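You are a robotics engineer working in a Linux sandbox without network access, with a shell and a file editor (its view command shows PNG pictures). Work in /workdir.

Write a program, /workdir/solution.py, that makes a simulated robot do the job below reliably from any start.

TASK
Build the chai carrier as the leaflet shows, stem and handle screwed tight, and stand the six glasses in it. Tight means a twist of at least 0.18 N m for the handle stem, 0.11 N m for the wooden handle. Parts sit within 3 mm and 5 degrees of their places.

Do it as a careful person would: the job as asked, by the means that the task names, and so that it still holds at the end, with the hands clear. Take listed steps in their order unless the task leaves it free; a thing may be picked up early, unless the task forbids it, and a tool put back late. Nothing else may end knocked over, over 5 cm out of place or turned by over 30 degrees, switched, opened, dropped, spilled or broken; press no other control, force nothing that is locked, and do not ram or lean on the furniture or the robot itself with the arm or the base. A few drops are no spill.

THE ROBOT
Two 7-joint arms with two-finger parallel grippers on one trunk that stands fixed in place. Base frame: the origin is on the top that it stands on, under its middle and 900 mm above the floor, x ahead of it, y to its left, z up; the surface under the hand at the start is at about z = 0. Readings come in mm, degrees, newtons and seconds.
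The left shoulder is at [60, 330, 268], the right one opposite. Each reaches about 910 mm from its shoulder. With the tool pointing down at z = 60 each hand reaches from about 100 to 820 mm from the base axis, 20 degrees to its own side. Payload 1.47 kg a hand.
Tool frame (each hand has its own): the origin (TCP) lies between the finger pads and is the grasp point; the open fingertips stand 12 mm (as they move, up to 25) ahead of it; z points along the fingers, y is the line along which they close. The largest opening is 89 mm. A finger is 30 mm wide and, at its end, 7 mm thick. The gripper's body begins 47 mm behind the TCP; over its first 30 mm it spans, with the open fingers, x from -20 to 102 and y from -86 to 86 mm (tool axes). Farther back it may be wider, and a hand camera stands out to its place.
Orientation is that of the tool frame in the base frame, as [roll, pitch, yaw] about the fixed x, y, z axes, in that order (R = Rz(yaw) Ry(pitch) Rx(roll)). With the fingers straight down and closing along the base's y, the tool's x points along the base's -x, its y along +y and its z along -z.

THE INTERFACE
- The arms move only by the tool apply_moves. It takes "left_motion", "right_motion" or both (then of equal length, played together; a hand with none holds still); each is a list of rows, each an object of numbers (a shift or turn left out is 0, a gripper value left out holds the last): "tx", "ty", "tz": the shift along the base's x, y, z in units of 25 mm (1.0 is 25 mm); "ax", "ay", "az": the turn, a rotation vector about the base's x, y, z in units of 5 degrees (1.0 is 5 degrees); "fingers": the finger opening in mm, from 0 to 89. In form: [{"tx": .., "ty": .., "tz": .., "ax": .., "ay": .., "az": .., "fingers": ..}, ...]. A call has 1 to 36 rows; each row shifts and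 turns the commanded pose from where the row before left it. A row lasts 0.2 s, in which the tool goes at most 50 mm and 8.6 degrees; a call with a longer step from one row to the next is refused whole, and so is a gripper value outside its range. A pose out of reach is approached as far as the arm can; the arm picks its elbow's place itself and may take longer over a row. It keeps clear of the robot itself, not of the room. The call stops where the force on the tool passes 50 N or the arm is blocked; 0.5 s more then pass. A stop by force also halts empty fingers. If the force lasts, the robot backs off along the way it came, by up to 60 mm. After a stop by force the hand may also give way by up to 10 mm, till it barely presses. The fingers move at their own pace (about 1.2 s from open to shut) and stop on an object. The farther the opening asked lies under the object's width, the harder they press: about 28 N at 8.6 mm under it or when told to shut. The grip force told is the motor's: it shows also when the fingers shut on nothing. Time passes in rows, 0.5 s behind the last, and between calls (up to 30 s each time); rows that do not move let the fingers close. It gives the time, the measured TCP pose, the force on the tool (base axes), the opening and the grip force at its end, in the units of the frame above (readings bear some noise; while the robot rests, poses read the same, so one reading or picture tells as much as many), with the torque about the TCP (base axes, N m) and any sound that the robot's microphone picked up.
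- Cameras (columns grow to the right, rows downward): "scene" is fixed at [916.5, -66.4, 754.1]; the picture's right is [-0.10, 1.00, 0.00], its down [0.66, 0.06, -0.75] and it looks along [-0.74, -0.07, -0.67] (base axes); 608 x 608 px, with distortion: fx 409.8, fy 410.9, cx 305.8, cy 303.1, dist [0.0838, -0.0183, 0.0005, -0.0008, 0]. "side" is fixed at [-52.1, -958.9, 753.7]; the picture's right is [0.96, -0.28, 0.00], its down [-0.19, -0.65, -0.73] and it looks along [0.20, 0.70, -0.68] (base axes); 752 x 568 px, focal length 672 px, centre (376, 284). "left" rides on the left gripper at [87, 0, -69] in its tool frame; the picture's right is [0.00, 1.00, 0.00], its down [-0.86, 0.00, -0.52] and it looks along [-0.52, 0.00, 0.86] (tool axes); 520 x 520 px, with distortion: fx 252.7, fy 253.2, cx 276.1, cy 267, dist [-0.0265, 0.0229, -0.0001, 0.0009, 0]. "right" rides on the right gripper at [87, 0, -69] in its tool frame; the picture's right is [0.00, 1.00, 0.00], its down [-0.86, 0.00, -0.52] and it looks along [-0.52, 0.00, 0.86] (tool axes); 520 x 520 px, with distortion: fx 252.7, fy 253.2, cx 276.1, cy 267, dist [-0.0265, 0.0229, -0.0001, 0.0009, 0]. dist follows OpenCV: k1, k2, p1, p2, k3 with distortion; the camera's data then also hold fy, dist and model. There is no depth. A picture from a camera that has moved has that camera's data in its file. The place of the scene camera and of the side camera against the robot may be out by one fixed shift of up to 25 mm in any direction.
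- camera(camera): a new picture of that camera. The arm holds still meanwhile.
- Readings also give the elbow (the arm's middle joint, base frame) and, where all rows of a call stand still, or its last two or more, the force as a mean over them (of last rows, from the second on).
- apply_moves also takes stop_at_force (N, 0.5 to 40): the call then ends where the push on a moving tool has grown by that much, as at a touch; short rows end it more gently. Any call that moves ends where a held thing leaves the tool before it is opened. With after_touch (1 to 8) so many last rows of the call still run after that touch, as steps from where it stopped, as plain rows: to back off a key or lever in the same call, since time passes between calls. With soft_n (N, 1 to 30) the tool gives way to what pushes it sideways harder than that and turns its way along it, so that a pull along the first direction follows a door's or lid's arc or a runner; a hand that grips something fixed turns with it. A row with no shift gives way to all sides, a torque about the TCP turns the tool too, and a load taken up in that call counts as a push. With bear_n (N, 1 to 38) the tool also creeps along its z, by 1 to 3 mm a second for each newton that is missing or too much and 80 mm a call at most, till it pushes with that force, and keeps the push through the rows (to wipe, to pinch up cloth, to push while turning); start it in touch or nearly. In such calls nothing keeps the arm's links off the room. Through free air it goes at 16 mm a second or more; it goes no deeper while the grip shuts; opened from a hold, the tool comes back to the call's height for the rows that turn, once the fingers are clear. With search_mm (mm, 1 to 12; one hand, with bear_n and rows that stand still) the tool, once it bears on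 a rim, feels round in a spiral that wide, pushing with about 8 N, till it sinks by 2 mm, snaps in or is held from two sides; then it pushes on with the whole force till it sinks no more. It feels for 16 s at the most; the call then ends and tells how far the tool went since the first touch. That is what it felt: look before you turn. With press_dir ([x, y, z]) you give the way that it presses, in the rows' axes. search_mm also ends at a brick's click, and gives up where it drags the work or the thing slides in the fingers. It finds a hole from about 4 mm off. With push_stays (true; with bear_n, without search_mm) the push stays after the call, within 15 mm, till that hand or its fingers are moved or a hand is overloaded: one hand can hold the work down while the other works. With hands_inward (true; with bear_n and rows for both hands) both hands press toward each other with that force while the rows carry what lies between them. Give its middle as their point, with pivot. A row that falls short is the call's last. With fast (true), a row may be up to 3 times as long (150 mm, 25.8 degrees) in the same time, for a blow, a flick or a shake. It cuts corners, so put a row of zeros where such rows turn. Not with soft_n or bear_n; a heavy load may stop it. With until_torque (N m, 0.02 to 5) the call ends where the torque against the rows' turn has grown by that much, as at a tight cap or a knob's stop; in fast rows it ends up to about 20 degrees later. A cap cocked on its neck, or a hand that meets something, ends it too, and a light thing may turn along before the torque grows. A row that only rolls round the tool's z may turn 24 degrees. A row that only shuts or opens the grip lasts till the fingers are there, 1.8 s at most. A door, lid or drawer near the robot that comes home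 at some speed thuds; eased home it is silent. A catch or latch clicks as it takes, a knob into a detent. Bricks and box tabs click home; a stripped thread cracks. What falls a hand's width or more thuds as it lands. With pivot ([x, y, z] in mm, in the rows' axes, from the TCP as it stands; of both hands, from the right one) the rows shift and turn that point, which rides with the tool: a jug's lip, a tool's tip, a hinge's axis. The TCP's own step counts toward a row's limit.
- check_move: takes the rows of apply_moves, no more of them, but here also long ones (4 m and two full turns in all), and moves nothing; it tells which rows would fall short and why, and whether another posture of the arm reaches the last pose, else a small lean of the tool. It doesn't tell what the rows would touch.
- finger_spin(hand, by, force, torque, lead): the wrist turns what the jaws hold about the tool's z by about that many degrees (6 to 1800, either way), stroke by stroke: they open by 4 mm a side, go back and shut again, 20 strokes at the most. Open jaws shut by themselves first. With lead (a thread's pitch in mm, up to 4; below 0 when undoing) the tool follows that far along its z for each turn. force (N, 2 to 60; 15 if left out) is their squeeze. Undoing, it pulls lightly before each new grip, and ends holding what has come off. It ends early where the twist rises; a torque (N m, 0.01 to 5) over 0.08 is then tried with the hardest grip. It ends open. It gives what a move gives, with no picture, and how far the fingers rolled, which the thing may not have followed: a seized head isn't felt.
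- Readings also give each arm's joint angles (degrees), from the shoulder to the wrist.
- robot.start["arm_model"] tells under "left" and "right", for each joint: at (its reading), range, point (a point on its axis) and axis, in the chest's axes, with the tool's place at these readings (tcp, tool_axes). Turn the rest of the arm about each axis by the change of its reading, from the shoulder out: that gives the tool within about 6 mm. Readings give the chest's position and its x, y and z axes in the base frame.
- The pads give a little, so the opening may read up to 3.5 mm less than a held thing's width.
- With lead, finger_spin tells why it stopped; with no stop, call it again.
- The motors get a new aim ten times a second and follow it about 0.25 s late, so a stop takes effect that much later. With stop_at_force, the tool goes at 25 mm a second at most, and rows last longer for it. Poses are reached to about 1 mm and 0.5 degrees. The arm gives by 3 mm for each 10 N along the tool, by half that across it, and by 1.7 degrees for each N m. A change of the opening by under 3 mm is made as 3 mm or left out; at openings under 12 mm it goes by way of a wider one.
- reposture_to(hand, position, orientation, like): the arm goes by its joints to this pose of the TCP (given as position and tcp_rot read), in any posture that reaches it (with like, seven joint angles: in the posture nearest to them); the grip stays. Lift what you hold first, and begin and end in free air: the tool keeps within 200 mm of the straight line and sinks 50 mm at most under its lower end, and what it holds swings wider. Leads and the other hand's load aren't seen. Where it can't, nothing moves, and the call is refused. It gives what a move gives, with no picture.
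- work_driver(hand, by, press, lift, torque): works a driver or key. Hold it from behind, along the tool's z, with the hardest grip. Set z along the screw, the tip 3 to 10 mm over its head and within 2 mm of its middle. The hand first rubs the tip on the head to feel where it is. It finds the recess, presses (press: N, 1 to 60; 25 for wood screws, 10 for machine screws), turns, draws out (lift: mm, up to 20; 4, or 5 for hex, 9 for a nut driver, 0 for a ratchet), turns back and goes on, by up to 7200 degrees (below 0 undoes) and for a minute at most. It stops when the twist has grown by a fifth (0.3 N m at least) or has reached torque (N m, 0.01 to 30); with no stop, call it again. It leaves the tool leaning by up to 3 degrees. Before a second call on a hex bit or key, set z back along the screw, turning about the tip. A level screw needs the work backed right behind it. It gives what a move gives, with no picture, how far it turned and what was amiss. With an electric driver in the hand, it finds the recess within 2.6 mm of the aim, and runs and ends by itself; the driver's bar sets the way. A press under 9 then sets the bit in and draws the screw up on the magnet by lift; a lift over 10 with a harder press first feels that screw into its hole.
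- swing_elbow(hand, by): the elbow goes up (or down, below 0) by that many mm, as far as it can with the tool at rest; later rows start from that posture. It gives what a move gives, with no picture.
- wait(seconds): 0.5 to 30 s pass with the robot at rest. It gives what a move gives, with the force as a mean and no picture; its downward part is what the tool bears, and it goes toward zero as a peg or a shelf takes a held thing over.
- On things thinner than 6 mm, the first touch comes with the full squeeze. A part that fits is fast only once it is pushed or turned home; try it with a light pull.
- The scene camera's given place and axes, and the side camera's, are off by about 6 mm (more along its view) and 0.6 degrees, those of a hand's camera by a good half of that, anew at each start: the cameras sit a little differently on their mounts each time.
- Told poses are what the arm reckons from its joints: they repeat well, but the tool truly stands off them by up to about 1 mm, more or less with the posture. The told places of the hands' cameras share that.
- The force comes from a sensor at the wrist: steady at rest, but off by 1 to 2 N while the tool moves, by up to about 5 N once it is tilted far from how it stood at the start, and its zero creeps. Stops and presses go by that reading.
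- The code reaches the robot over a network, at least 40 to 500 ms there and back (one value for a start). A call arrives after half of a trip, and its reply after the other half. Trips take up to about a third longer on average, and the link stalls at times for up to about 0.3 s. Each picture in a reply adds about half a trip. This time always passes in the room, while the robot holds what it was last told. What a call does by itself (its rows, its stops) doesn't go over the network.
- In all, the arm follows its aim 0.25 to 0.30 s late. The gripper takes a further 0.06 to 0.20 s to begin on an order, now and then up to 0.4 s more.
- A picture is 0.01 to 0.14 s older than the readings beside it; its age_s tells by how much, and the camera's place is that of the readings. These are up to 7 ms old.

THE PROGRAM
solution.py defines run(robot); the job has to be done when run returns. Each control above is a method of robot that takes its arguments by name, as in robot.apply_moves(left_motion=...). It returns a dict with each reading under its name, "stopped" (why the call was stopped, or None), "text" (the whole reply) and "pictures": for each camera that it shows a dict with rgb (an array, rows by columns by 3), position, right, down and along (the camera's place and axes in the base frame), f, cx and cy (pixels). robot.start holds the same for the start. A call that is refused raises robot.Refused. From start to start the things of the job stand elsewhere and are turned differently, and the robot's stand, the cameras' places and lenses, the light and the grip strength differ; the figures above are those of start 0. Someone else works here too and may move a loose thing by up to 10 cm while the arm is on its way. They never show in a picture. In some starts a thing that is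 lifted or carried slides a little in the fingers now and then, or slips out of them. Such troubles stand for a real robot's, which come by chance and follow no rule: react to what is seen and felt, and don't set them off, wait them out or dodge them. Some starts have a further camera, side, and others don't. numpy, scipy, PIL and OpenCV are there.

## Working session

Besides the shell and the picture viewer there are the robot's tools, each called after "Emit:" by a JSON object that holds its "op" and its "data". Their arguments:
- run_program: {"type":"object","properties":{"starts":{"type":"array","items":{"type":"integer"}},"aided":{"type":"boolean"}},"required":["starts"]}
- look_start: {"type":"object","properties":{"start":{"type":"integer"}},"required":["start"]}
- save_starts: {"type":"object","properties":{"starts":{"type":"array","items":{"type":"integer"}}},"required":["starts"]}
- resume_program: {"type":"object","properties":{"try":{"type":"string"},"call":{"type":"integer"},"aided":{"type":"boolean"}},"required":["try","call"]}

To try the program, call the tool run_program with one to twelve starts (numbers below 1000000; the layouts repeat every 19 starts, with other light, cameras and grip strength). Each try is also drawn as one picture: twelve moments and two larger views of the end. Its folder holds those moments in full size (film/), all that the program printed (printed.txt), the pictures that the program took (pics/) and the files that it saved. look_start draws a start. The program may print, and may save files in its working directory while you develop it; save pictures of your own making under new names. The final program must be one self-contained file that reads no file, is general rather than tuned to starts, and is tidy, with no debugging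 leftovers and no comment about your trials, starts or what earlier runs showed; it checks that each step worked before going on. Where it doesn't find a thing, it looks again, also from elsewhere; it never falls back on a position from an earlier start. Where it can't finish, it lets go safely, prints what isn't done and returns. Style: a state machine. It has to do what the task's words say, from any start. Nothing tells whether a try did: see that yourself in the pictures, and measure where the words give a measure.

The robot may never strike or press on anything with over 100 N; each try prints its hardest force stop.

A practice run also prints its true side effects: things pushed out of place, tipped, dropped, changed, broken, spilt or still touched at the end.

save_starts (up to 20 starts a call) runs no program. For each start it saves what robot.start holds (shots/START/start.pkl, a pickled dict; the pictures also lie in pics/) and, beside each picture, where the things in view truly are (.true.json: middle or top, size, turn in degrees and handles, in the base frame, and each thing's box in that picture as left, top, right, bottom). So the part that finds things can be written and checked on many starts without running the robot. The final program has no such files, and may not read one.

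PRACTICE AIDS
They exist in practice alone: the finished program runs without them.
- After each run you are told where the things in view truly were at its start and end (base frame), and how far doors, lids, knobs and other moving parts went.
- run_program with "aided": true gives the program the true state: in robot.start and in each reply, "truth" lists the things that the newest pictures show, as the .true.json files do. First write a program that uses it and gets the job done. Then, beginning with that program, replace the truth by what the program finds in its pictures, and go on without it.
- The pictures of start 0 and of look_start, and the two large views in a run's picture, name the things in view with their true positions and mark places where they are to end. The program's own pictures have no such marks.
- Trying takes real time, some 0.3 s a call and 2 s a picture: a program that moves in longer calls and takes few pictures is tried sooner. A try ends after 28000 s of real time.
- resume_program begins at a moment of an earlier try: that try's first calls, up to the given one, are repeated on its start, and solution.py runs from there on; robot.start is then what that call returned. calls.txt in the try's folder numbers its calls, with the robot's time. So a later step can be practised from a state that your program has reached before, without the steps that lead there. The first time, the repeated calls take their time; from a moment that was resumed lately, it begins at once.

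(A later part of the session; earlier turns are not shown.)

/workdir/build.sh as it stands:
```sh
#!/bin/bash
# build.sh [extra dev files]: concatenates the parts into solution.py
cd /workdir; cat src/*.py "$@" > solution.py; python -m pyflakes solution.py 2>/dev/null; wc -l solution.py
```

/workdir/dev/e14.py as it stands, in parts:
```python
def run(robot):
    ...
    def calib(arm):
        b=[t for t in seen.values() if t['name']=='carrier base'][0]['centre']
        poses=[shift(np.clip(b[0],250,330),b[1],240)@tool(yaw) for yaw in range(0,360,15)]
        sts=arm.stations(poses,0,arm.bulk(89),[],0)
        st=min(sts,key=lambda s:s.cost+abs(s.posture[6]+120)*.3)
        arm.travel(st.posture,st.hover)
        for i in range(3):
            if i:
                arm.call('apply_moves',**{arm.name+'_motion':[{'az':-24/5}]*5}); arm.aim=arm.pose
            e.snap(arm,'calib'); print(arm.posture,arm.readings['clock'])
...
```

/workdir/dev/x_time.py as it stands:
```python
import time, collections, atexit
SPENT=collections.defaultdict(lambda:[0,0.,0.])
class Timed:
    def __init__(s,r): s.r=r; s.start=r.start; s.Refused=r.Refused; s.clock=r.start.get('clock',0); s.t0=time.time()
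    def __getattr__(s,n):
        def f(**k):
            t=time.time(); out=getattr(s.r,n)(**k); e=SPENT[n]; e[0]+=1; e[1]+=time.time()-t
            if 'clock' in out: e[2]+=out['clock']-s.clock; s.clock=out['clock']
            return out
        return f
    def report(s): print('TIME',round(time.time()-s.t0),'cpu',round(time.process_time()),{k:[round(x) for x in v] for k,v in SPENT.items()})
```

```bash
cd /workdir; tail -n 2 runs/020*/printed.txt
```

```text
==> runs/020_start38/printed.txt <==
T0 795.8050198554993 880.6697499752045
TIME 85 cpu 2 {'reposture_to': [24, 61, 68], 'camera': [14, 14, 0], 'apply_moves': [4, 8, 10]}

==> runs/020_start41/printed.txt <==
T0 794.807436466217 894.9239180088043
TIME 100 cpu 2 {'reposture_to': [27, 75, 82], 'camera': [14, 16, 0], 'apply_moves': [4, 9, 11]}

==> runs/020_start45/printed.txt <==
T0 796.2737920284271 877.0748410224915
TIME 81 cpu 2 {'reposture_to': [24, 60, 62], 'camera': [14, 12, 0], 'apply_moves': [4, 8, 8]}

==> runs/020_start49/printed.txt <==
T0 816.9321734905243 905.4101498126984
TIME 88 cpu 2 {'reposture_to': [27, 67, 75], 'camera': [14, 13, 0], 'apply_moves': [4, 7, 9]}

==> runs/020_start50/printed.txt <==
T0 817.7110641002655 891.6321349143982
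TIME 74 cpu 2 {'reposture_to': [24, 55, 59], 'camera': [14, 11, 0], 'apply_moves': [4, 7, 8]}

==> runs/020_start56/printed.txt <==
T0 795.4538369178772 882.5764627456665
TIME 87 cpu 1 {'reposture_to': [26, 66, 69], 'camera': [14, 11, 0], 'apply_moves': [4, 9, 10]}
```

```bash
cd /workdir
sed -i 's/abs(s.posture\[6\]+120)\*.3/abs(s.posture[6]+(120 if arm.name=="right" else -120))*.3/; s/; print(arm.posture,arm.readings\[.clock.\])//' dev/e14.py && ./build.sh dev/x_truth.py dev/x_time.py dev/e14.py
```

```text
920 solution.py
```

Emit:
{"op": "run_program", "data": {"starts": [58,59,61,62,63,65,66,67,70,71,72,73], "aided": true}}

```text
start 58: the program ran to its end; ended at 80 s after 47 calls; force stops 0; side effects: none; picture: runs/021_start58/film.png
truly, at the start (base frame, mm): carrier base middle [206.0, -33.0, 39.0], turned -173.0 degrees; glass rack middle [222.0, -336.0, 23.0], turned -91.0 degrees; brass pillar middle [429.0, -180.0, 36.0], turned 90.0 degrees; brass pillar middle [429.0, -220.0, 36.0], turned 90.0 degrees; brass pillar middle [429.0, -260.0, 36.0], turned 90.0 degrees; brass pillar middle [429.0, -300.0, 36.0], turned 90.0 degrees; chai glass middle [396.0, 75.0, 43.0], turned 90.0 degrees; chai glass middle [301.0, 186.0, 43.0], turned -166.0 degrees; chai glass middle [186.0, 291.0, 43.0], turned 4.0 degrees; chai glass middle [387.0, 257.0, 43.0], turned 81.0 degrees; chai glass middle [375.0, 359.0, 43.0], turned 23.0 degrees; chai glass middle [275.0, 308.0, 43.0], turned 96.0 degrees; handle stem middle [110.0, 147.0, 13.0], turned 11.0 degrees; wooden handle middle [429.0, -352.0, 32.0], turned 0.0 degrees; watering can middle [650.0, -220.0, 105.0], turned 160.0 degrees; parts board middle [429.0, -270.0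, 12.0], turned -90.0 degrees
truly, at the end (base frame, mm): carrier base middle [206.0, -33.0, 39.0], turned -173.0 degrees; glass rack middle [222.0, -336.0, 23.0], turned -91.0 degrees; brass pillar middle [429.0, -180.0, 36.0], turned 90.0 degrees; brass pillar middle [429.0, -220.0, 36.0], turned 90.0 degrees; brass pillar middle [429.0, -260.0, 36.0], turned 90.0 degrees; brass pillar middle [429.0, -300.0, 36.0], turned 90.0 degrees; chai glass middle [396.0, 75.0, 43.0], turned 90.0 degrees; chai glass middle [301.0, 186.0, 43.0], turned -166.0 degrees; chai glass middle [186.0, 291.0, 43.0], turned 4.0 degrees; chai glass middle [387.0, 257.0, 43.0], turned 81.0 degrees; chai glass middle [375.0, 359.0, 43.0], turned 23.0 degrees; chai glass middle [275.0, 308.0, 43.0], turned 96.0 degrees; handle stem middle [110.0, 147.0, 13.0], turned 11.0 degrees; wooden handle middle [429.0, -352.0, 32.0], turned 0.0 degrees
truly, parts that move: spray bottle trigger turns from 0 (shut) to 20 (open) degrees: -0 at the start, -0 to -0 on the way, -0 at the end
T0 971.1811497211456 1063.3945708274841
TIME 92 cpu 2 {'reposture_to': [29, 71, 74], 'camera': [14, 14, 0], 'apply_moves': [4, 6, 7]}

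start 59: the program ran to its end; ended at 87 s after 44 calls; force stops 0; side effects: none; picture: runs/021_start59/film.png
truly, at the start (base frame, mm): carrier base middle [224.0, -250.0, 39.0], turned -90.0 degrees; glass rack middle [133.0, -550.0, 23.0], turned -99.0 degrees; brass pillar middle [379.0, -430.0, 36.0], turned 90.0 degrees; brass pillar middle [379.0, -470.0, 36.0], turned 90.0 degrees; brass pillar middle [379.0, -510.0, 36.0], turned 90.0 degrees; brass pillar middle [379.0, -550.0, 36.0], turned 90.0 degrees; chai glass middle [362.0, -279.0, 43.0], turned 113.0 degrees; chai glass middle [288.0, -67.0, 43.0], turned -70.0 degrees; chai glass middle [48.0, -233.0, 43.0], turned 19.0 degrees; chai glass middle [359.0, 25.0, 43.0], turned 133.0 degrees; chai glass middle [366.0, 123.0, 43.0], turned -93.0 degrees; chai glass middle [215.0, 155.0, 43.0], turned 175.0 degrees; handle stem middle [149.0, 40.0, 13.0], turned -113.0 degrees; wooden handle middle [379.0, -602.0, 32.0], turned 0.0 degrees; spray bottle trigger middle [717.0, -144.0, 225.0], turned to -0.0 degrees (shut 0.0, open 20.0); watering can middle [600.0, -470.0, 105.0], turned 160.0 degrees
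truly, at the end (base frame, mm): carrier base middle [224.0, -250.0, 39.0], turned -90.0 degrees; glass rack middle [133.0, -550.0, 23.0], turned -99.0 degrees; brass pillar middle [379.0, -430.0, 36.0], turned 90.0 degrees; brass pillar middle [379.0, -470.0, 36.0], turned 90.0 degrees; brass pillar middle [379.0, -510.0, 36.0], turned 90.0 degrees; brass pillar middle [379.0, -550.0, 36.0], turned 90.0 degrees; chai glass middle [362.0, -279.0, 43.0], turned 113.0 degrees; chai glass middle [288.0, -67.0, 43.0], turned -70.0 degrees; chai glass middle [48.0, -233.0, 43.0], turned 19.0 degrees; chai glass middle [359.0, 25.0, 43.0], turned 133.0 degrees; chai glass middle [366.0, 123.0, 43.0], turned -93.0 degrees; chai glass middle [215.0, 155.0, 43.0], turned 175.0 degrees; handle stem middle [149.0, 40.0, 13.0], turned -113.0 degrees; wooden handle middle [379.0, -602.0, 32.0], turned 0.0 degrees; leaflet middle [540.0, -106.0, 133.0], turned -82.0 degrees
truly, parts that move: spray bottle trigger turns from 0 (shut) to 20 (open) degrees: -0 at the start, -0 to -0 on the way, -0 at the end
T0 1003.2654702663422 1097.7831184864044
TIME 95 cpu 2 {'reposture_to': [25, 70, 77], 'camera': [15, 16, 0], 'apply_moves': [4, 8, 9]}

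start 61: the program ran to its end; ended at 78 s after 41 calls; force stops 0; side effects: none; picture: runs/021_start61/film.png
truly, at the start (base frame, mm): carrier base middle [200.0, -84.0, 39.0], turned 89.0 degrees; glass rack middle [246.0, -407.0, 23.0], turned -92.0 degrees; brass pillar middle [429.0, -280.0, 36.0], turned 90.0 degrees; brass pillar middle [429.0, -320.0, 36.0], turned 90.0 degrees; brass pillar middle [429.0, -360.0, 36.0], turned 90.0 degrees; brass pillar middle [429.0, -400.0, 36.0], turned 90.0 degrees; chai glass middle [150.0, 235.0, 43.0], turned -39.0 degrees; chai glass middle [194.0, 102.0, 43.0], turned 174.0 degrees; chai glass middle [289.0, 99.0, 43.0], turned -74.0 degrees; chai glass middle [408.0, -1.0, 43.0], turned 105.0 degrees; chai glass middle [422.0, 258.0, 43.0], turned 98.0 degrees; chai glass middle [248.0, 209.0, 43.0], turned 36.0 degrees; handle stem middle [393.0, -100.0, 13.0], turned 68.0 degrees; wooden handle middle [429.0, -452.0, 32.0], turned 0.0 degrees; leaflet middle [604.0, 50.0, 133.0], turned -89.0 degrees; spray bottle trigger middle [767.0, 6.0, 225.0], turned to -0.0 degrees (shut 0.0, open 20.0)
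truly, at the end (base frame, mm): carrier base middle [200.0, -84.0, 39.0], turned 89.0 degrees; glass rack middle [246.0, -407.0, 23.0], turned -92.0 degrees; brass pillar middle [429.0, -280.0, 36.0], turned 90.0 degrees; brass pillar middle [429.0, -320.0, 36.0], turned 90.0 degrees; brass pillar middle [429.0, -360.0, 36.0], turned 90.0 degrees; brass pillar middle [429.0, -400.0, 36.0], turned 90.0 degrees; chai glass middle [150.0, 235.0, 43.0], turned -39.0 degrees; chai glass middle [194.0, 102.0, 43.0], turned 174.0 degrees; chai glass middle [289.0, 99.0, 43.0], turned -74.0 degrees; chai glass middle [408.0, -1.0, 43.0], turned 105.0 degrees; chai glass middle [422.0, 258.0, 43.0], turned 98.0 degrees; chai glass middle [248.0, 209.0, 43.0], turned 36.0 degrees; handle stem middle [393.0, -100.0, 13.0], turned 68.0 degrees; wooden handle middle [429.0, -452.0, 32.0], turned 0.0 degrees; leaflet middle [604.0, 50.0, 133.0], turned -89.0 degrees; parts board middle [429.0, -370.0, 12.0], turned -90.0 degrees
truly, parts that move: spray bottle trigger turns from 0 (shut) to 20 (open) degrees: -0 at the start, -0 to -0 on the way, -0 at the end
T0 1000.4649221897125 1088.2000451087952
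TIME 88 cpu 1 {'reposture_to': [23, 65, 70], 'camera': [14, 15, 0], 'apply_moves': [4, 7, 8]}

start 62: the program ran to its end; ended at 85 s after 42 calls; force stops 0; side effects: none; picture: runs/021_start62/film.png
truly, at the start (base frame, mm): carrier base middle [221.0, -56.0, 39.0], turned -7.0 degrees; glass rack middle [244.0, -347.0, 23.0], turned -69.0 degrees; brass pillar middle [429.0, -180.0, 36.0], turned 90.0 degrees; brass pillar middle [429.0, -220.0, 36.0], turned 90.0 degrees; brass pillar middle [429.0, -260.0, 36.0], turned 90.0 degrees; brass pillar middle [429.0, -300.0, 36.0], turned 90.0 degrees; chai glass middle [190.0, 123.0, 43.0], turned -155.0 degrees; chai glass middle [234.0, 437.0, 43.0], turned 175.0 degrees; chai glass middle [83.0, 170.0, 43.0], turned 114.0 degrees; chai glass middle [356.0, 220.0, 43.0], turned -152.0 degrees; chai glass middle [395.0, 304.0, 43.0], turned 179.0 degrees; chai glass middle [288.0, 317.0, 43.0], turned 150.0 degrees; handle stem middle [242.0, 226.0, 13.0], turned -167.0 degrees; wooden handle middle [429.0, -352.0, 32.0], turned 0.0 degrees; leaflet middle [593.0, 149.0, 133.0], turned -97.0 degrees; parts board middle [429.0, -270.0, 12.0], turned -90.0 degrees
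truly, at the end (base frame, mm): carrier base middle [221.0, -56.0, 39.0], turned -7.0 degrees; glass rack middle [244.0, -347.0, 23.0], turned -69.0 degrees; brass pillar middle [429.0, -180.0, 36.0], turned 90.0 degrees; brass pillar middle [429.0, -220.0, 36.0], turned 90.0 degrees; brass pillar middle [429.0, -260.0, 36.0], turned 90.0 degrees; brass pillar middle [429.0, -300.0, 36.0], turned 90.0 degrees; chai glass middle [190.0, 123.0, 43.0], turned -155.0 degrees; chai glass middle [234.0, 437.0, 43.0], turned 175.0 degrees; chai glass middle [83.0, 170.0, 43.0], turned 114.0 degrees; chai glass middle [356.0, 220.0, 43.0], turned -152.0 degrees; chai glass middle [395.0, 304.0, 43.0], turned 179.0 degrees; chai glass middle [288.0, 317.0, 43.0], turned 150.0 degrees; handle stem middle [242.0, 226.0, 13.0], turned -167.0 degrees; wooden handle middle [429.0, -352.0, 32.0], turned 0.0 degrees; leaflet middle [593.0, 149.0, 133.0], turned -97.0 degrees
truly, parts that move: spray bottle trigger turns from 0 (shut) to 20 (open) degrees: -0 at the start, -0 to -0 on the way, -0 at the end
T0 969.9443917274475 1065.9261636734009
TIME 96 cpu 1 {'reposture_to': [24, 70, 75], 'camera': [14, 18, 0], 'apply_moves': [4, 8, 10]}

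start 63: the program ran to its end; ended at 84 s after 47 calls; force stops 0; side effects: none; picture: runs/021_start63/film.png
truly, at the start (base frame, mm): carrier base middle [264.0, -110.0, 39.0], turned -92.0 degrees; glass rack middle [239.0, -436.0, 23.0], turned -107.0 degrees; brass pillar middle [427.0, -281.0, 36.0], turned 89.0 degrees; brass pillar middle [426.0, -321.0, 36.0], turned 89.0 degrees; brass pillar middle [426.0, -361.0, 36.0], turned 89.0 degrees; brass pillar middle [425.0, -401.0, 36.0], turned 89.0 degrees; chai glass middle [131.0, 163.0, 43.0], turned -2.0 degrees; chai glass middle [308.0, 261.0, 43.0], turned 82.0 degrees; chai glass middle [416.0, 57.0, 43.0], turned -105.0 degrees; chai glass middle [334.0, 124.0, 43.0], turned 3.0 degrees; chai glass middle [121.0, 59.0, 43.0], turned -168.0 degrees; chai glass middle [416.0, 244.0, 43.0], turned 175.0 degrees; handle stem middle [423.0, 322.0, 13.0], turned 24.0 degrees; wooden handle middle [424.0, -453.0, 32.0], turned -1.0 degrees; watering can middle [650.0, -320.0, 105.0], turned 160.0 degrees; parts board middle [425.0, -371.0, 12.0], turned -91.0 degrees
truly, at the end (base frame, mm): carrier base middle [264.0, -110.0, 39.0], turned -92.0 degrees; glass rack middle [239.0, -436.0, 23.0], turned -107.0 degrees; brass pillar middle [427.0, -281.0, 36.0], turned 89.0 degrees; brass pillar middle [426.0, -321.0, 36.0], turned 89.0 degrees; brass pillar middle [426.0, -361.0, 36.0], turned 89.0 degrees; brass pillar middle [425.0, -401.0, 36.0], turned 89.0 degrees; chai glass middle [131.0, 163.0, 43.0], turned -2.0 degrees; chai glass middle [308.0, 261.0, 43.0], turned 82.0 degrees; chai glass middle [416.0, 57.0, 43.0], turned -105.0 degrees; chai glass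 middle [334.0, 124.0, 43.0], turned 3.0 degrees; chai glass middle [121.0, 59.0, 43.0], turned -168.0 degrees; chai glass middle [416.0, 244.0, 43.0], turned 175.0 degrees; handle stem middle [423.0, 322.0, 13.0], turned 24.0 degrees; wooden handle middle [424.0, -453.0, 32.0], turned -1.0 degrees; leaflet middle [607.0, 44.0, 133.0], turned -89.0 degrees; vacuum flask middle [810.0, 250.0, 136.0], turned 90.0 degrees
truly, parts that move: spray bottle trigger turns from 0 (shut) to 20 (open) degrees: -0 at the start, -0 to -0 on the way, -0 at the end
T0 947.2301497459412 1044.869626045227
TIME 98 cpu 2 {'reposture_to': [29, 73, 75], 'camera': [14, 16, 0], 'apply_moves': [4, 7, 8]}

start 65: the program crashed; ended at 70 s after 38 calls; force stops 0; side effects: none; picture: runs/021_start65/film.png
truly, at the start (base frame, mm): carrier base middle [262.0, -197.0, 39.0], turned -91.0 degrees; glass rack middle [225.0, -536.0, 23.0], turned -110.0 degrees; brass pillar middle [429.0, -380.0, 36.0], turned 90.0 degrees; brass pillar middle [429.0, -420.0, 36.0], turned 90.0 degrees; brass pillar middle [429.0, -460.0, 36.0], turned 90.0 degrees; brass pillar middle [429.0, -500.0, 36.0], turned 90.0 degrees; chai glass middle [175.0, 13.0, 43.0], turned -138.0 degrees; chai glass middle [304.0, 78.0, 43.0], turned -4.0 degrees; chai glass middle [422.0, -223.0, 43.0], turned -162.0 degrees; chai glass middle [349.0, -11.0, 43.0], turned 175.0 degrees; chai glass middle [414.0, 116.0, 43.0], turned 106.0 degrees; chai glass middle [366.0, 257.0, 43.0], turned 54.0 degrees; handle stem middle [206.0, 193.0, 13.0], turned -179.0 degrees; wooden handle middle [429.0, -552.0, 32.0], turned 0.0 degrees; leaflet middle [594.0, -58.0, 133.0], turned -92.0 degrees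; plate rest middle [225.0, -536.0, 10.0], turned -110.0 degrees
truly, at the end (base frame, mm): carrier base middle [262.0, -197.0, 39.0], turned -91.0 degrees; glass rack middle [225.0, -536.0, 23.0], turned -110.0 degrees; brass pillar middle [429.0, -380.0, 36.0], turned 90.0 degrees; brass pillar middle [429.0, -420.0, 36.0], turned 90.0 degrees; brass pillar middle [429.0, -460.0, 36.0], turned 90.0 degrees; brass pillar middle [429.0, -500.0, 36.0], turned 90.0 degrees; chai glass middle [175.0, 13.0, 43.0], turned -138.0 degrees; chai glass middle [304.0, 78.0, 43.0], turned -4.0 degrees; chai glass middle [422.0, -223.0, 43.0], turned -162.0 degrees; chai glass middle [349.0, -11.0, 43.0], turned 175.0 degrees; chai glass middle [414.0, 116.0, 43.0], turned 106.0 degrees; chai glass middle [366.0, 257.0, 43.0], turned 54.0 degrees; handle stem middle [206.0, 193.0, 13.0], turned -179.0 degrees; wooden handle middle [429.0, -552.0, 32.0], turned 0.0 degrees; leaflet middle [594.0, -58.0, 133.0], turned -92.0 degrees
Traceback (most recent call last):
  File "solution.py", line 410, in call
    reply = getattr(self.robot, control)(**arguments)
  File "solution.py", line 885, in f
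    t=time.time(); out=getattr(s.r,n)(**k); e=SPENT[n]; e[0]+=1; e[1]+=time.time()-t
                       ~~~~~~~~~~~~~~^^^^^
Refused: it found no way there; nothing moved

During handling of the above exception, another exception occurred:

Traceback (most recent call last):
  File "solution.py", line 919, in run
    j.park(right); calib(left); views(left,(-40,170,380)); at('chai glass',235); at('handle stem',200)
                                                                                 ~~^^^^^^^^^^^^^^^^^^^
  File "solution.py", line 916, in at
    _,i,s=min(o,key=lambda x:x[0]+20*x[1]); a=j.arms[i]; j.park(a.other); a.travel(s.posture,s.hover); e.snap(a,'at_'+KINDS[name])
                                                                          ~~~~~~~~^^^^^^^^^^^^^^^^^^^
  File "solution.py", line 428, in travel
    stopped = self.call('reposture_to', hand=self.name, position=aim[:3, 3].tolist(),
  File "solution.py", line 412, in call
    raise Trouble(f'{control} was refused: {refusal}')
<run_path>.Trouble: reposture_to was refused: it found no way there; nothing moved

start 66: the program ran to its end; ended at 67 s after 39 calls; force stops 0; side effects: none; picture: runs/021_start66/film.png
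truly, at the start (base frame, mm): carrier base middle [258.0, -251.0, 39.0], turned 179.0 degrees; glass rack middle [221.0, -543.0, 23.0], turned -100.0 degrees; brass pillar middle [429.0, -380.0, 36.0], turned 90.0 degrees; brass pillar middle [429.0, -420.0, 36.0], turned 90.0 degrees; brass pillar middle [429.0, -460.0, 36.0], turned 90.0 degrees; brass pillar middle [429.0, -500.0, 36.0], turned 90.0 degrees; chai glass middle [132.0, 160.0, 43.0], turned 144.0 degrees; chai glass middle [306.0, -88.0, 43.0], turned -178.0 degrees; chai glass middle [389.0, 22.0, 43.0], turned 69.0 degrees; chai glass middle [254.0, 70.0, 43.0], turned 167.0 degrees; chai glass middle [406.0, 234.0, 43.0], turned 172.0 degrees; chai glass middle [108.0, -1.0, 43.0], turned 133.0 degrees; handle stem middle [213.0, -114.0, 13.0], turned -14.0 degrees; wooden handle middle [429.0, -552.0, 32.0], turned 0.0 degrees; leaflet middle [578.0, -67.0, 133.0], turned -94.0 degrees; parts board middle [429.0, -470.0, 12.0], turned -90.0 degrees
truly, at the end (base frame, mm): carrier base middle [258.0, -251.0, 39.0], turned 179.0 degrees; glass rack middle [221.0, -543.0, 23.0], turned -100.0 degrees; brass pillar middle [429.0, -380.0, 36.0], turned 90.0 degrees; brass pillar middle [429.0, -420.0, 36.0], turned 90.0 degrees; brass pillar middle [429.0, -460.0, 36.0], turned 90.0 degrees; brass pillar middle [429.0, -500.0, 36.0], turned 90.0 degrees; chai glass middle [132.0, 160.0, 43.0], turned 144.0 degrees; chai glass middle [306.0, -88.0, 43.0], turned -178.0 degrees; chai glass middle [389.0, 22.0, 43.0], turned 69.0 degrees; chai glass middle [254.0, 70.0, 43.0], turned 167.0 degrees; chai glass middle [406.0, 234.0, 43.0], turned 172.0 degrees; chai glass middle [108.0, -1.0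, 43.0], turned 133.0 degrees; handle stem middle [213.0, -114.0, 13.0], turned -14.0 degrees; wooden handle middle [429.0, -552.0, 32.0], turned 0.0 degrees; leaflet middle [578.0, -67.0, 133.0], turned -94.0 degrees
T0 1002.8472304344177 1081.9260685443878
TIME 79 cpu 1 {'reposture_to': [21, 57, 60], 'camera': [14, 15, 0], 'apply_moves': [4, 6, 7]}

start 67: the program ran to its end; ended at 96 s after 45 calls; force stops 0; side effects: none; picture: runs/021_start67/film.png
truly, at the start (base frame, mm): carrier base middle [245.0, -251.0, 39.0], turned -89.0 degrees; glass rack middle [153.0, -533.0, 23.0], turned -87.0 degrees; brass pillar middle [379.0, -430.0, 36.0], turned 90.0 degrees; brass pillar middle [379.0, -470.0, 36.0], turned 90.0 degrees; brass pillar middle [379.0, -510.0, 36.0], turned 90.0 degrees; brass pillar middle [379.0, -550.0, 36.0], turned 90.0 degrees; chai glass middle [232.0, 11.0, 43.0], turned -42.0 degrees; chai glass middle [317.0, 198.0, 43.0], turned 148.0 degrees; chai glass middle [335.0, -54.0, 43.0], turned 69.0 degrees; chai glass middle [327.0, 75.0, 43.0], turned 12.0 degrees; chai glass middle [16.0, -144.0, 43.0], turned 111.0 degrees; chai glass middle [108.0, 115.0, 43.0], turned -52.0 degrees; handle stem middle [174.0, 214.0, 13.0], turned -34.0 degrees; wooden handle middle [379.0, -602.0, 32.0], turned 0.0 degrees; leaflet middle [544.0, -35.0, 133.0], turned -87.0 degrees; plate rest middle [153.0, -533.0, 10.0], turned -87.0 degrees
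truly, at the end (base frame, mm): carrier base middle [245.0, -251.0, 39.0], turned -89.0 degrees; glass rack middle [153.0, -533.0, 23.0], turned -87.0 degrees; brass pillar middle [379.0, -430.0, 36.0], turned 90.0 degrees; brass pillar middle [379.0, -470.0, 36.0], turned 90.0 degrees; brass pillar middle [379.0, -510.0, 36.0], turned 90.0 degrees; brass pillar middle [379.0, -550.0, 36.0], turned 90.0 degrees; chai glass middle [232.0, 11.0, 43.0], turned -42.0 degrees; chai glass middle [317.0, 198.0, 43.0], turned 148.0 degrees; chai glass middle [335.0, -54.0, 43.0], turned 69.0 degrees; chai glass middle [327.0, 75.0, 43.0], turned 12.0 degrees; chai glass middle [16.0, -144.0, 43.0], turned 111.0 degrees; chai glass middle [108.0, 115.0, 43.0], turned -52.0 degrees; handle stem middle [174.0, 214.0, 13.0], turned -34.0 degrees; wooden handle middle [379.0, -602.0, 32.0], turned 0.0 degrees; plate rest middle [153.0, -533.0, 10.0], turned -87.0 degrees
truly, parts that move: spray bottle trigger turns from 0 (shut) to 20 (open) degrees: -0 at the start, -0 to -0 on the way, -0 at the end
T0 948.7193675041199 1058.455017566681
TIME 110 cpu 2 {'reposture_to': [26, 79, 85], 'camera': [15, 21, 0], 'apply_moves': [4, 8, 11]}

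start 70: the program ran to its end; ended at 92 s after 42 calls; force stops 0; side effects: none; picture: runs/021_start70/film.png
truly, at the start (base frame, mm): carrier base middle [198.0, -91.0, 39.0], turned -65.0 degrees; glass rack middle [263.0, -414.0, 23.0], turned -97.0 degrees; brass pillar middle [429.0, -280.0, 36.0], turned 90.0 degrees; brass pillar middle [429.0, -320.0, 36.0], turned 90.0 degrees; brass pillar middle [429.0, -360.0, 36.0], turned 90.0 degrees; brass pillar middle [429.0, -400.0, 36.0], turned 90.0 degrees; chai glass middle [389.0, -177.0, 43.0], turned 142.0 degrees; chai glass middle [314.0, 132.0, 43.0], turned -155.0 degrees; chai glass middle [411.0, 124.0, 43.0], turned -156.0 degrees; chai glass middle [341.0, 226.0, 43.0], turned -139.0 degrees; chai glass middle [96.0, 208.0, 43.0], turned 163.0 degrees; chai glass middle [195.0, 206.0, 43.0], turned 127.0 degrees; handle stem middle [394.0, -51.0, 13.0], turned 120.0 degrees; wooden handle middle [429.0, -452.0, 32.0], turned 0.0 degrees; leaflet middle [610.0, 55.0, 133.0], turned -91.0 degrees; spray bottle middle [780.0, 40.0, 135.0], turned 70.0 degrees
truly, at the end (base frame, mm): carrier base middle [198.0, -91.0, 39.0], turned -65.0 degrees; glass rack middle [263.0, -414.0, 23.0], turned -97.0 degrees; brass pillar middle [429.0, -280.0, 36.0], turned 90.0 degrees; brass pillar middle [429.0, -320.0, 36.0], turned 90.0 degrees; brass pillar middle [429.0, -360.0, 36.0], turned 90.0 degrees; brass pillar middle [429.0, -400.0, 36.0], turned 90.0 degrees; chai glass middle [389.0, -177.0, 43.0], turned 142.0 degrees; chai glass middle [314.0, 132.0, 43.0], turned -155.0 degrees; chai glass middle [411.0, 124.0, 43.0], turned -156.0 degrees; chai glass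 middle [341.0, 226.0, 43.0], turned -139.0 degrees; chai glass middle [96.0, 208.0, 43.0], turned 163.0 degrees; chai glass middle [195.0, 206.0, 43.0], turned 127.0 degrees; handle stem middle [394.0, -51.0, 13.0], turned 120.0 degrees; wooden handle middle [429.0, -452.0, 32.0], turned 0.0 degrees; leaflet middle [610.0, 55.0, 133.0], turned -91.0 degrees; watering can middle [650.0, -320.0, 105.0], turned 160.0 degrees
T0 945.2789397239685 1050.0523579120636
TIME 105 cpu 2 {'reposture_to': [24, 75, 80], 'camera': [14, 20, 0], 'apply_moves': [4, 8, 11]}

start 71: the program ran to its end; ended at 73 s after 44 calls; force stops 0; side effects: none; picture: runs/021_start71/film.png
truly, at the start (base frame, mm): carrier base middle [276.0, -99.0, 39.0], turned -92.0 degrees; glass rack middle [262.0, -394.0, 23.0], turned -98.0 degrees; brass pillar middle [429.0, -280.0, 36.0], turned 90.0 degrees; brass pillar middle [429.0, -320.0, 36.0], turned 90.0 degrees; brass pillar middle [429.0, -360.0, 36.0], turned 90.0 degrees; brass pillar middle [429.0, -400.0, 36.0], turned 90.0 degrees; chai glass middle [333.0, 246.0, 43.0], turned 14.0 degrees; chai glass middle [193.0, 105.0, 43.0], turned 94.0 degrees; chai glass middle [406.0, 115.0, 43.0], turned -90.0 degrees; chai glass middle [420.0, -127.0, 43.0], turned 14.0 degrees; chai glass middle [422.0, 255.0, 43.0], turned 99.0 degrees; chai glass middle [109.0, 84.0, 43.0], turned -90.0 degrees; handle stem middle [113.0, -85.0, 13.0], turned -94.0 degrees; wooden handle middle [429.0, -452.0, 32.0], turned 0.0 degrees; leaflet middle [593.0, 65.0, 133.0], turned -87.0 degrees; parts board middle [429.0, -370.0, 12.0], turned -90.0 degrees
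truly, at the end (base frame, mm): carrier base middle [276.0, -99.0, 39.0], turned -92.0 degrees; glass rack middle [262.0, -394.0, 23.0], turned -98.0 degrees; brass pillar middle [429.0, -280.0, 36.0], turned 90.0 degrees; brass pillar middle [429.0, -320.0, 36.0], turned 90.0 degrees; brass pillar middle [429.0, -360.0, 36.0], turned 90.0 degrees; brass pillar middle [429.0, -400.0, 36.0], turned 90.0 degrees; chai glass middle [333.0, 246.0, 43.0], turned 14.0 degrees; chai glass middle [193.0, 105.0, 43.0], turned 94.0 degrees; chai glass middle [406.0, 115.0, 43.0], turned -90.0 degrees; chai glass middle [420.0, -127.0, 43.0], turned 14.0 degrees; chai glass middle [422.0, 255.0, 43.0], turned 99.0 degrees; chai glass middle [109.0, 84.0, 43.0], turned -90.0 degrees; handle stem middle [113.0, -85.0, 13.0], turned -94.0 degrees; wooden handle middle [429.0, -452.0, 32.0], turned 0.0 degrees; plate rest middle [262.0, -394.0, 10.0], turned -98.0 degrees
T0 1002.3327915668488 1084.7336525917053
TIME 82 cpu 1 {'reposture_to': [26, 63, 65], 'camera': [14, 12, 0], 'apply_moves': [4, 7, 8]}

start 72: the program ran to its end; ended at 78 s after 45 calls; force stops 0; side effects: none; picture: runs/021_start72/film.png
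truly, at the start (base frame, mm): carrier base middle [255.0, -114.0, 39.0], turned -83.0 degrees; glass rack middle [211.0, -417.0, 23.0], turned -94.0 degrees; brass pillar middle [429.0, -280.0, 36.0], turned 90.0 degrees; brass pillar middle [429.0, -320.0, 36.0], turned 90.0 degrees; brass pillar middle [429.0, -360.0, 36.0], turned 90.0 degrees; brass pillar middle [429.0, -400.0, 36.0], turned 90.0 degrees; chai glass middle [261.0, 97.0, 43.0], turned 105.0 degrees; chai glass middle [314.0, 233.0, 43.0], turned 57.0 degrees; chai glass middle [272.0, 357.0, 43.0], turned 153.0 degrees; chai glass middle [77.0, 141.0, 43.0], turned -77.0 degrees; chai glass middle [417.0, -53.0, 43.0], turned -53.0 degrees; chai glass middle [373.0, 82.0, 43.0], turned 102.0 degrees; handle stem middle [401.0, 313.0, 13.0], turned 80.0 degrees; wooden handle middle [429.0, -452.0, 32.0], turned 0.0 degrees; leaflet middle [604.0, 36.0, 133.0], turned -94.0 degrees; watering can middle [650.0, -320.0, 105.0], turned 160.0 degrees
truly, at the end (base frame, mm): carrier base middle [255.0, -114.0, 39.0], turned -83.0 degrees; glass rack middle [211.0, -417.0, 23.0], turned -94.0 degrees; brass pillar middle [429.0, -280.0, 36.0], turned 90.0 degrees; brass pillar middle [429.0, -320.0, 36.0], turned 90.0 degrees; brass pillar middle [429.0, -360.0, 36.0], turned 90.0 degrees; brass pillar middle [429.0, -400.0, 36.0], turned 90.0 degrees; chai glass middle [261.0, 97.0, 43.0], turned 105.0 degrees; chai glass middle [314.0, 233.0, 43.0], turned 57.0 degrees; chai glass middle [272.0, 357.0, 43.0], turned 153.0 degrees; chai glass middle [77.0, 141.0, 43.0], turned -77.0 degrees; chai glass middle [417.0, -53.0, 43.0], turned -53.0 degrees; chai glass middle [373.0, 82.0, 43.0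], turned 102.0 degrees; handle stem middle [401.0, 313.0, 13.0], turned 80.0 degrees; wooden handle middle [429.0, -452.0, 32.0], turned 0.0 degrees; leaflet middle [604.0, 36.0, 133.0], turned -94.0 degrees; flask cup middle [810.0, 250.0, 241.0], turned 90.0 degrees
truly, parts that move: spray bottle trigger turns from 0 (shut) to 20 (open) degrees: -0 at the start, -0 to -0 on the way, -0 at the end
T0 970.4562637805939 1063.7718658447266
TIME 93 cpu 2 {'reposture_to': [27, 69, 71], 'camera': [14, 16, 0], 'apply_moves': [4, 7, 7]}

start 73: the program ran to its end; ended at 73 s after 42 calls; force stops 0; side effects: none; picture: runs/021_start73/film.png
truly, at the start (base frame, mm): carrier base middle [274.0, -100.0, 39.0], turned -90.0 degrees; glass rack middle [244.0, -421.0, 23.0], turned -80.0 degrees; brass pillar middle [429.0, -280.0, 36.0], turned 90.0 degrees; brass pillar middle [429.0, -320.0, 36.0], turned 90.0 degrees; brass pillar middle [429.0, -360.0, 36.0], turned 90.0 degrees; brass pillar middle [429.0, -400.0, 36.0], turned 90.0 degrees; chai glass middle [207.0, 93.0, 43.0], turned -107.0 degrees; chai glass middle [98.0, -146.0, 43.0], turned 59.0 degrees; chai glass middle [421.0, -86.0, 43.0], turned 4.0 degrees; chai glass middle [371.0, 301.0, 43.0], turned -25.0 degrees; chai glass middle [358.0, 111.0, 43.0], turned 93.0 degrees; chai glass middle [122.0, 210.0, 43.0], turned -116.0 degrees; handle stem middle [293.0, 173.0, 13.0], turned -98.0 degrees; wooden handle middle [429.0, -452.0, 32.0], turned 0.0 degrees; leaflet middle [590.0, 34.0, 133.0], turned -83.0 degrees; spray bottle trigger middle [767.0, 6.0, 225.0], turned to -0.0 degrees (shut 0.0, open 20.0)
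truly, at the end (base frame, mm): carrier base middle [274.0, -100.0, 39.0], turned -90.0 degrees; glass rack middle [244.0, -421.0, 23.0], turned -80.0 degrees; brass pillar middle [429.0, -280.0, 36.0], turned 90.0 degrees; brass pillar middle [429.0, -320.0, 36.0], turned 90.0 degrees; brass pillar middle [429.0, -360.0, 36.0], turned 90.0 degrees; brass pillar middle [429.0, -400.0, 36.0], turned 90.0 degrees; chai glass middle [207.0, 93.0, 43.0], turned -107.0 degrees; chai glass middle [98.0, -146.0, 43.0], turned 59.0 degrees; chai glass middle [421.0, -86.0, 43.0], turned 4.0 degrees; chai glass middle [371.0, 301.0, 43.0], turned -25.0 degrees; chai glass middle [358.0, 111.0, 43.0], turned 93.0 degrees; chai glass middle [122.0, 210.0, 43.0], turned -116.0 degrees; handle stem middle [293.0, 173.0, 13.0], turned -98.0 degrees; wooden handle middle [429.0, -452.0, 32.0], turned 0.0 degrees; leaflet middle [590.0, 34.0, 133.0], turned -83.0 degrees
truly, parts that move: spray bottle trigger turns from 0 (shut) to 20 (open) degrees: -0 at the start, -0 to -0 on the way, -0 at the end
T0 948.5056462287903 1035.9125547409058
TIME 87 cpu 1 {'reposture_to': [24, 63, 64], 'camera': [14, 16, 0], 'apply_moves': [4, 7, 9]}
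```

```bash
cd /workdir; tail -qn 2 runs/021*/printed.txt | cut -c1-60
```

```text
T0 971.1811497211456 1063.3945708274841
TIME 92 cpu 2 {'reposture_to': [29, 71, 74], 'camera': [14, 
T0 1003.2654702663422 1097.7831184864044
TIME 95 cpu 2 {'reposture_to': [25, 70, 77], 'camera': [15, 
T0 1000.4649221897125 1088.2000451087952
TIME 88 cpu 1 {'reposture_to': [23, 65, 70], 'camera': [14, 
T0 969.9443917274475 1065.9261636734009
TIME 96 cpu 1 {'reposture_to': [24, 70, 75], 'camera': [14, 
T0 947.2301497459412 1044.869626045227
TIME 98 cpu 2 {'reposture_to': [29, 73, 75], 'camera': [14, 
    raise Trouble(f'{control} was refused: {refusal}')
<run_path>.Trouble: reposture_to was refused: it found no wa
T0 1002.8472304344177 1081.9260685443878
TIME 79 cpu 1 {'reposture_to': [21, 57, 60], 'camera': [14, 
T0 948.7193675041199 1058.455017566681
TIME 110 cpu 2 {'reposture_to': [26, 79, 85], 'camera': [15,
T0 945.2789397239685 1050.0523579120636
TIME 105 cpu 2 {'reposture_to': [24, 75, 80], 'camera': [14,
T0 1002.3327915668488 1084.7336525917053
TIME 82 cpu 1 {'reposture_to': [26, 63, 65], 'camera': [14, 
T0 970.4562637805939 1063.7718658447266
TIME 93 cpu 2 {'reposture_to': [27, 69, 71], 'camera': [14, 
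T0 948.5056462287903 1035.9125547409058
TIME 87 cpu 1 {'reposture_to': [24, 63, 64], 'camera': [14, 
```

```bash
cd /workdir && cat > dev/v1.py <<'EOF'
import sys,glob,pickle,numpy as np,cv2
from scipy.ndimage import gaussian_filter
rows=[]
for d in sorted(glob.glob('runs/02[01]_*'))[int(sys.argv[2])::3]:
    f=sorted(glob.glob(d+'/p0*_'+sys.argv[1]+'*.pkl'))
    p=pickle.load(open(f[int(sys.argv[3])],'rb')); im=p['rgb'].astype(float)
    s=gaussian_filter(im,(1,1,0)); L=np.log(s+4)
    a=L[...,1]-(L[...,0]+L[...,2])/2; b=L[...,0]-L[...,2]
    a0=np.median(a[:300]); b0=np.median(b[:300]); print(d,np.median(im[:300].reshape(-1,3),0),a0.round(3),b0.round(3))
    A=np.clip(128+(a-a0)*1500,0,255); B=np.clip(60+(b-b0)*120,0,255)
    rows.append(np.hstack([im,np.dstack([A]*3),np.dstack([B]*3)])[:340].astype(np.uint8))
cv2.imwrite('/tmp/m.png',np.vstack(rows)[:,:,::-1])
EOF
python dev/v1.py survey 0 3
```

```text
runs/020_start38 [94. 83. 69.] 0.024 0.249
runs/020_start49 [100.  87.  72.] 0.014 0.254
runs/021_start58 [98. 89. 75.] 0.032 0.201
runs/021_start62 [115. 100.  79.] 0.031 0.263
runs/021_start66 [118. 107.  88.] 0.025 0.198
runs/021_start71 [115. 105.  91.] 0.017 0.168
```

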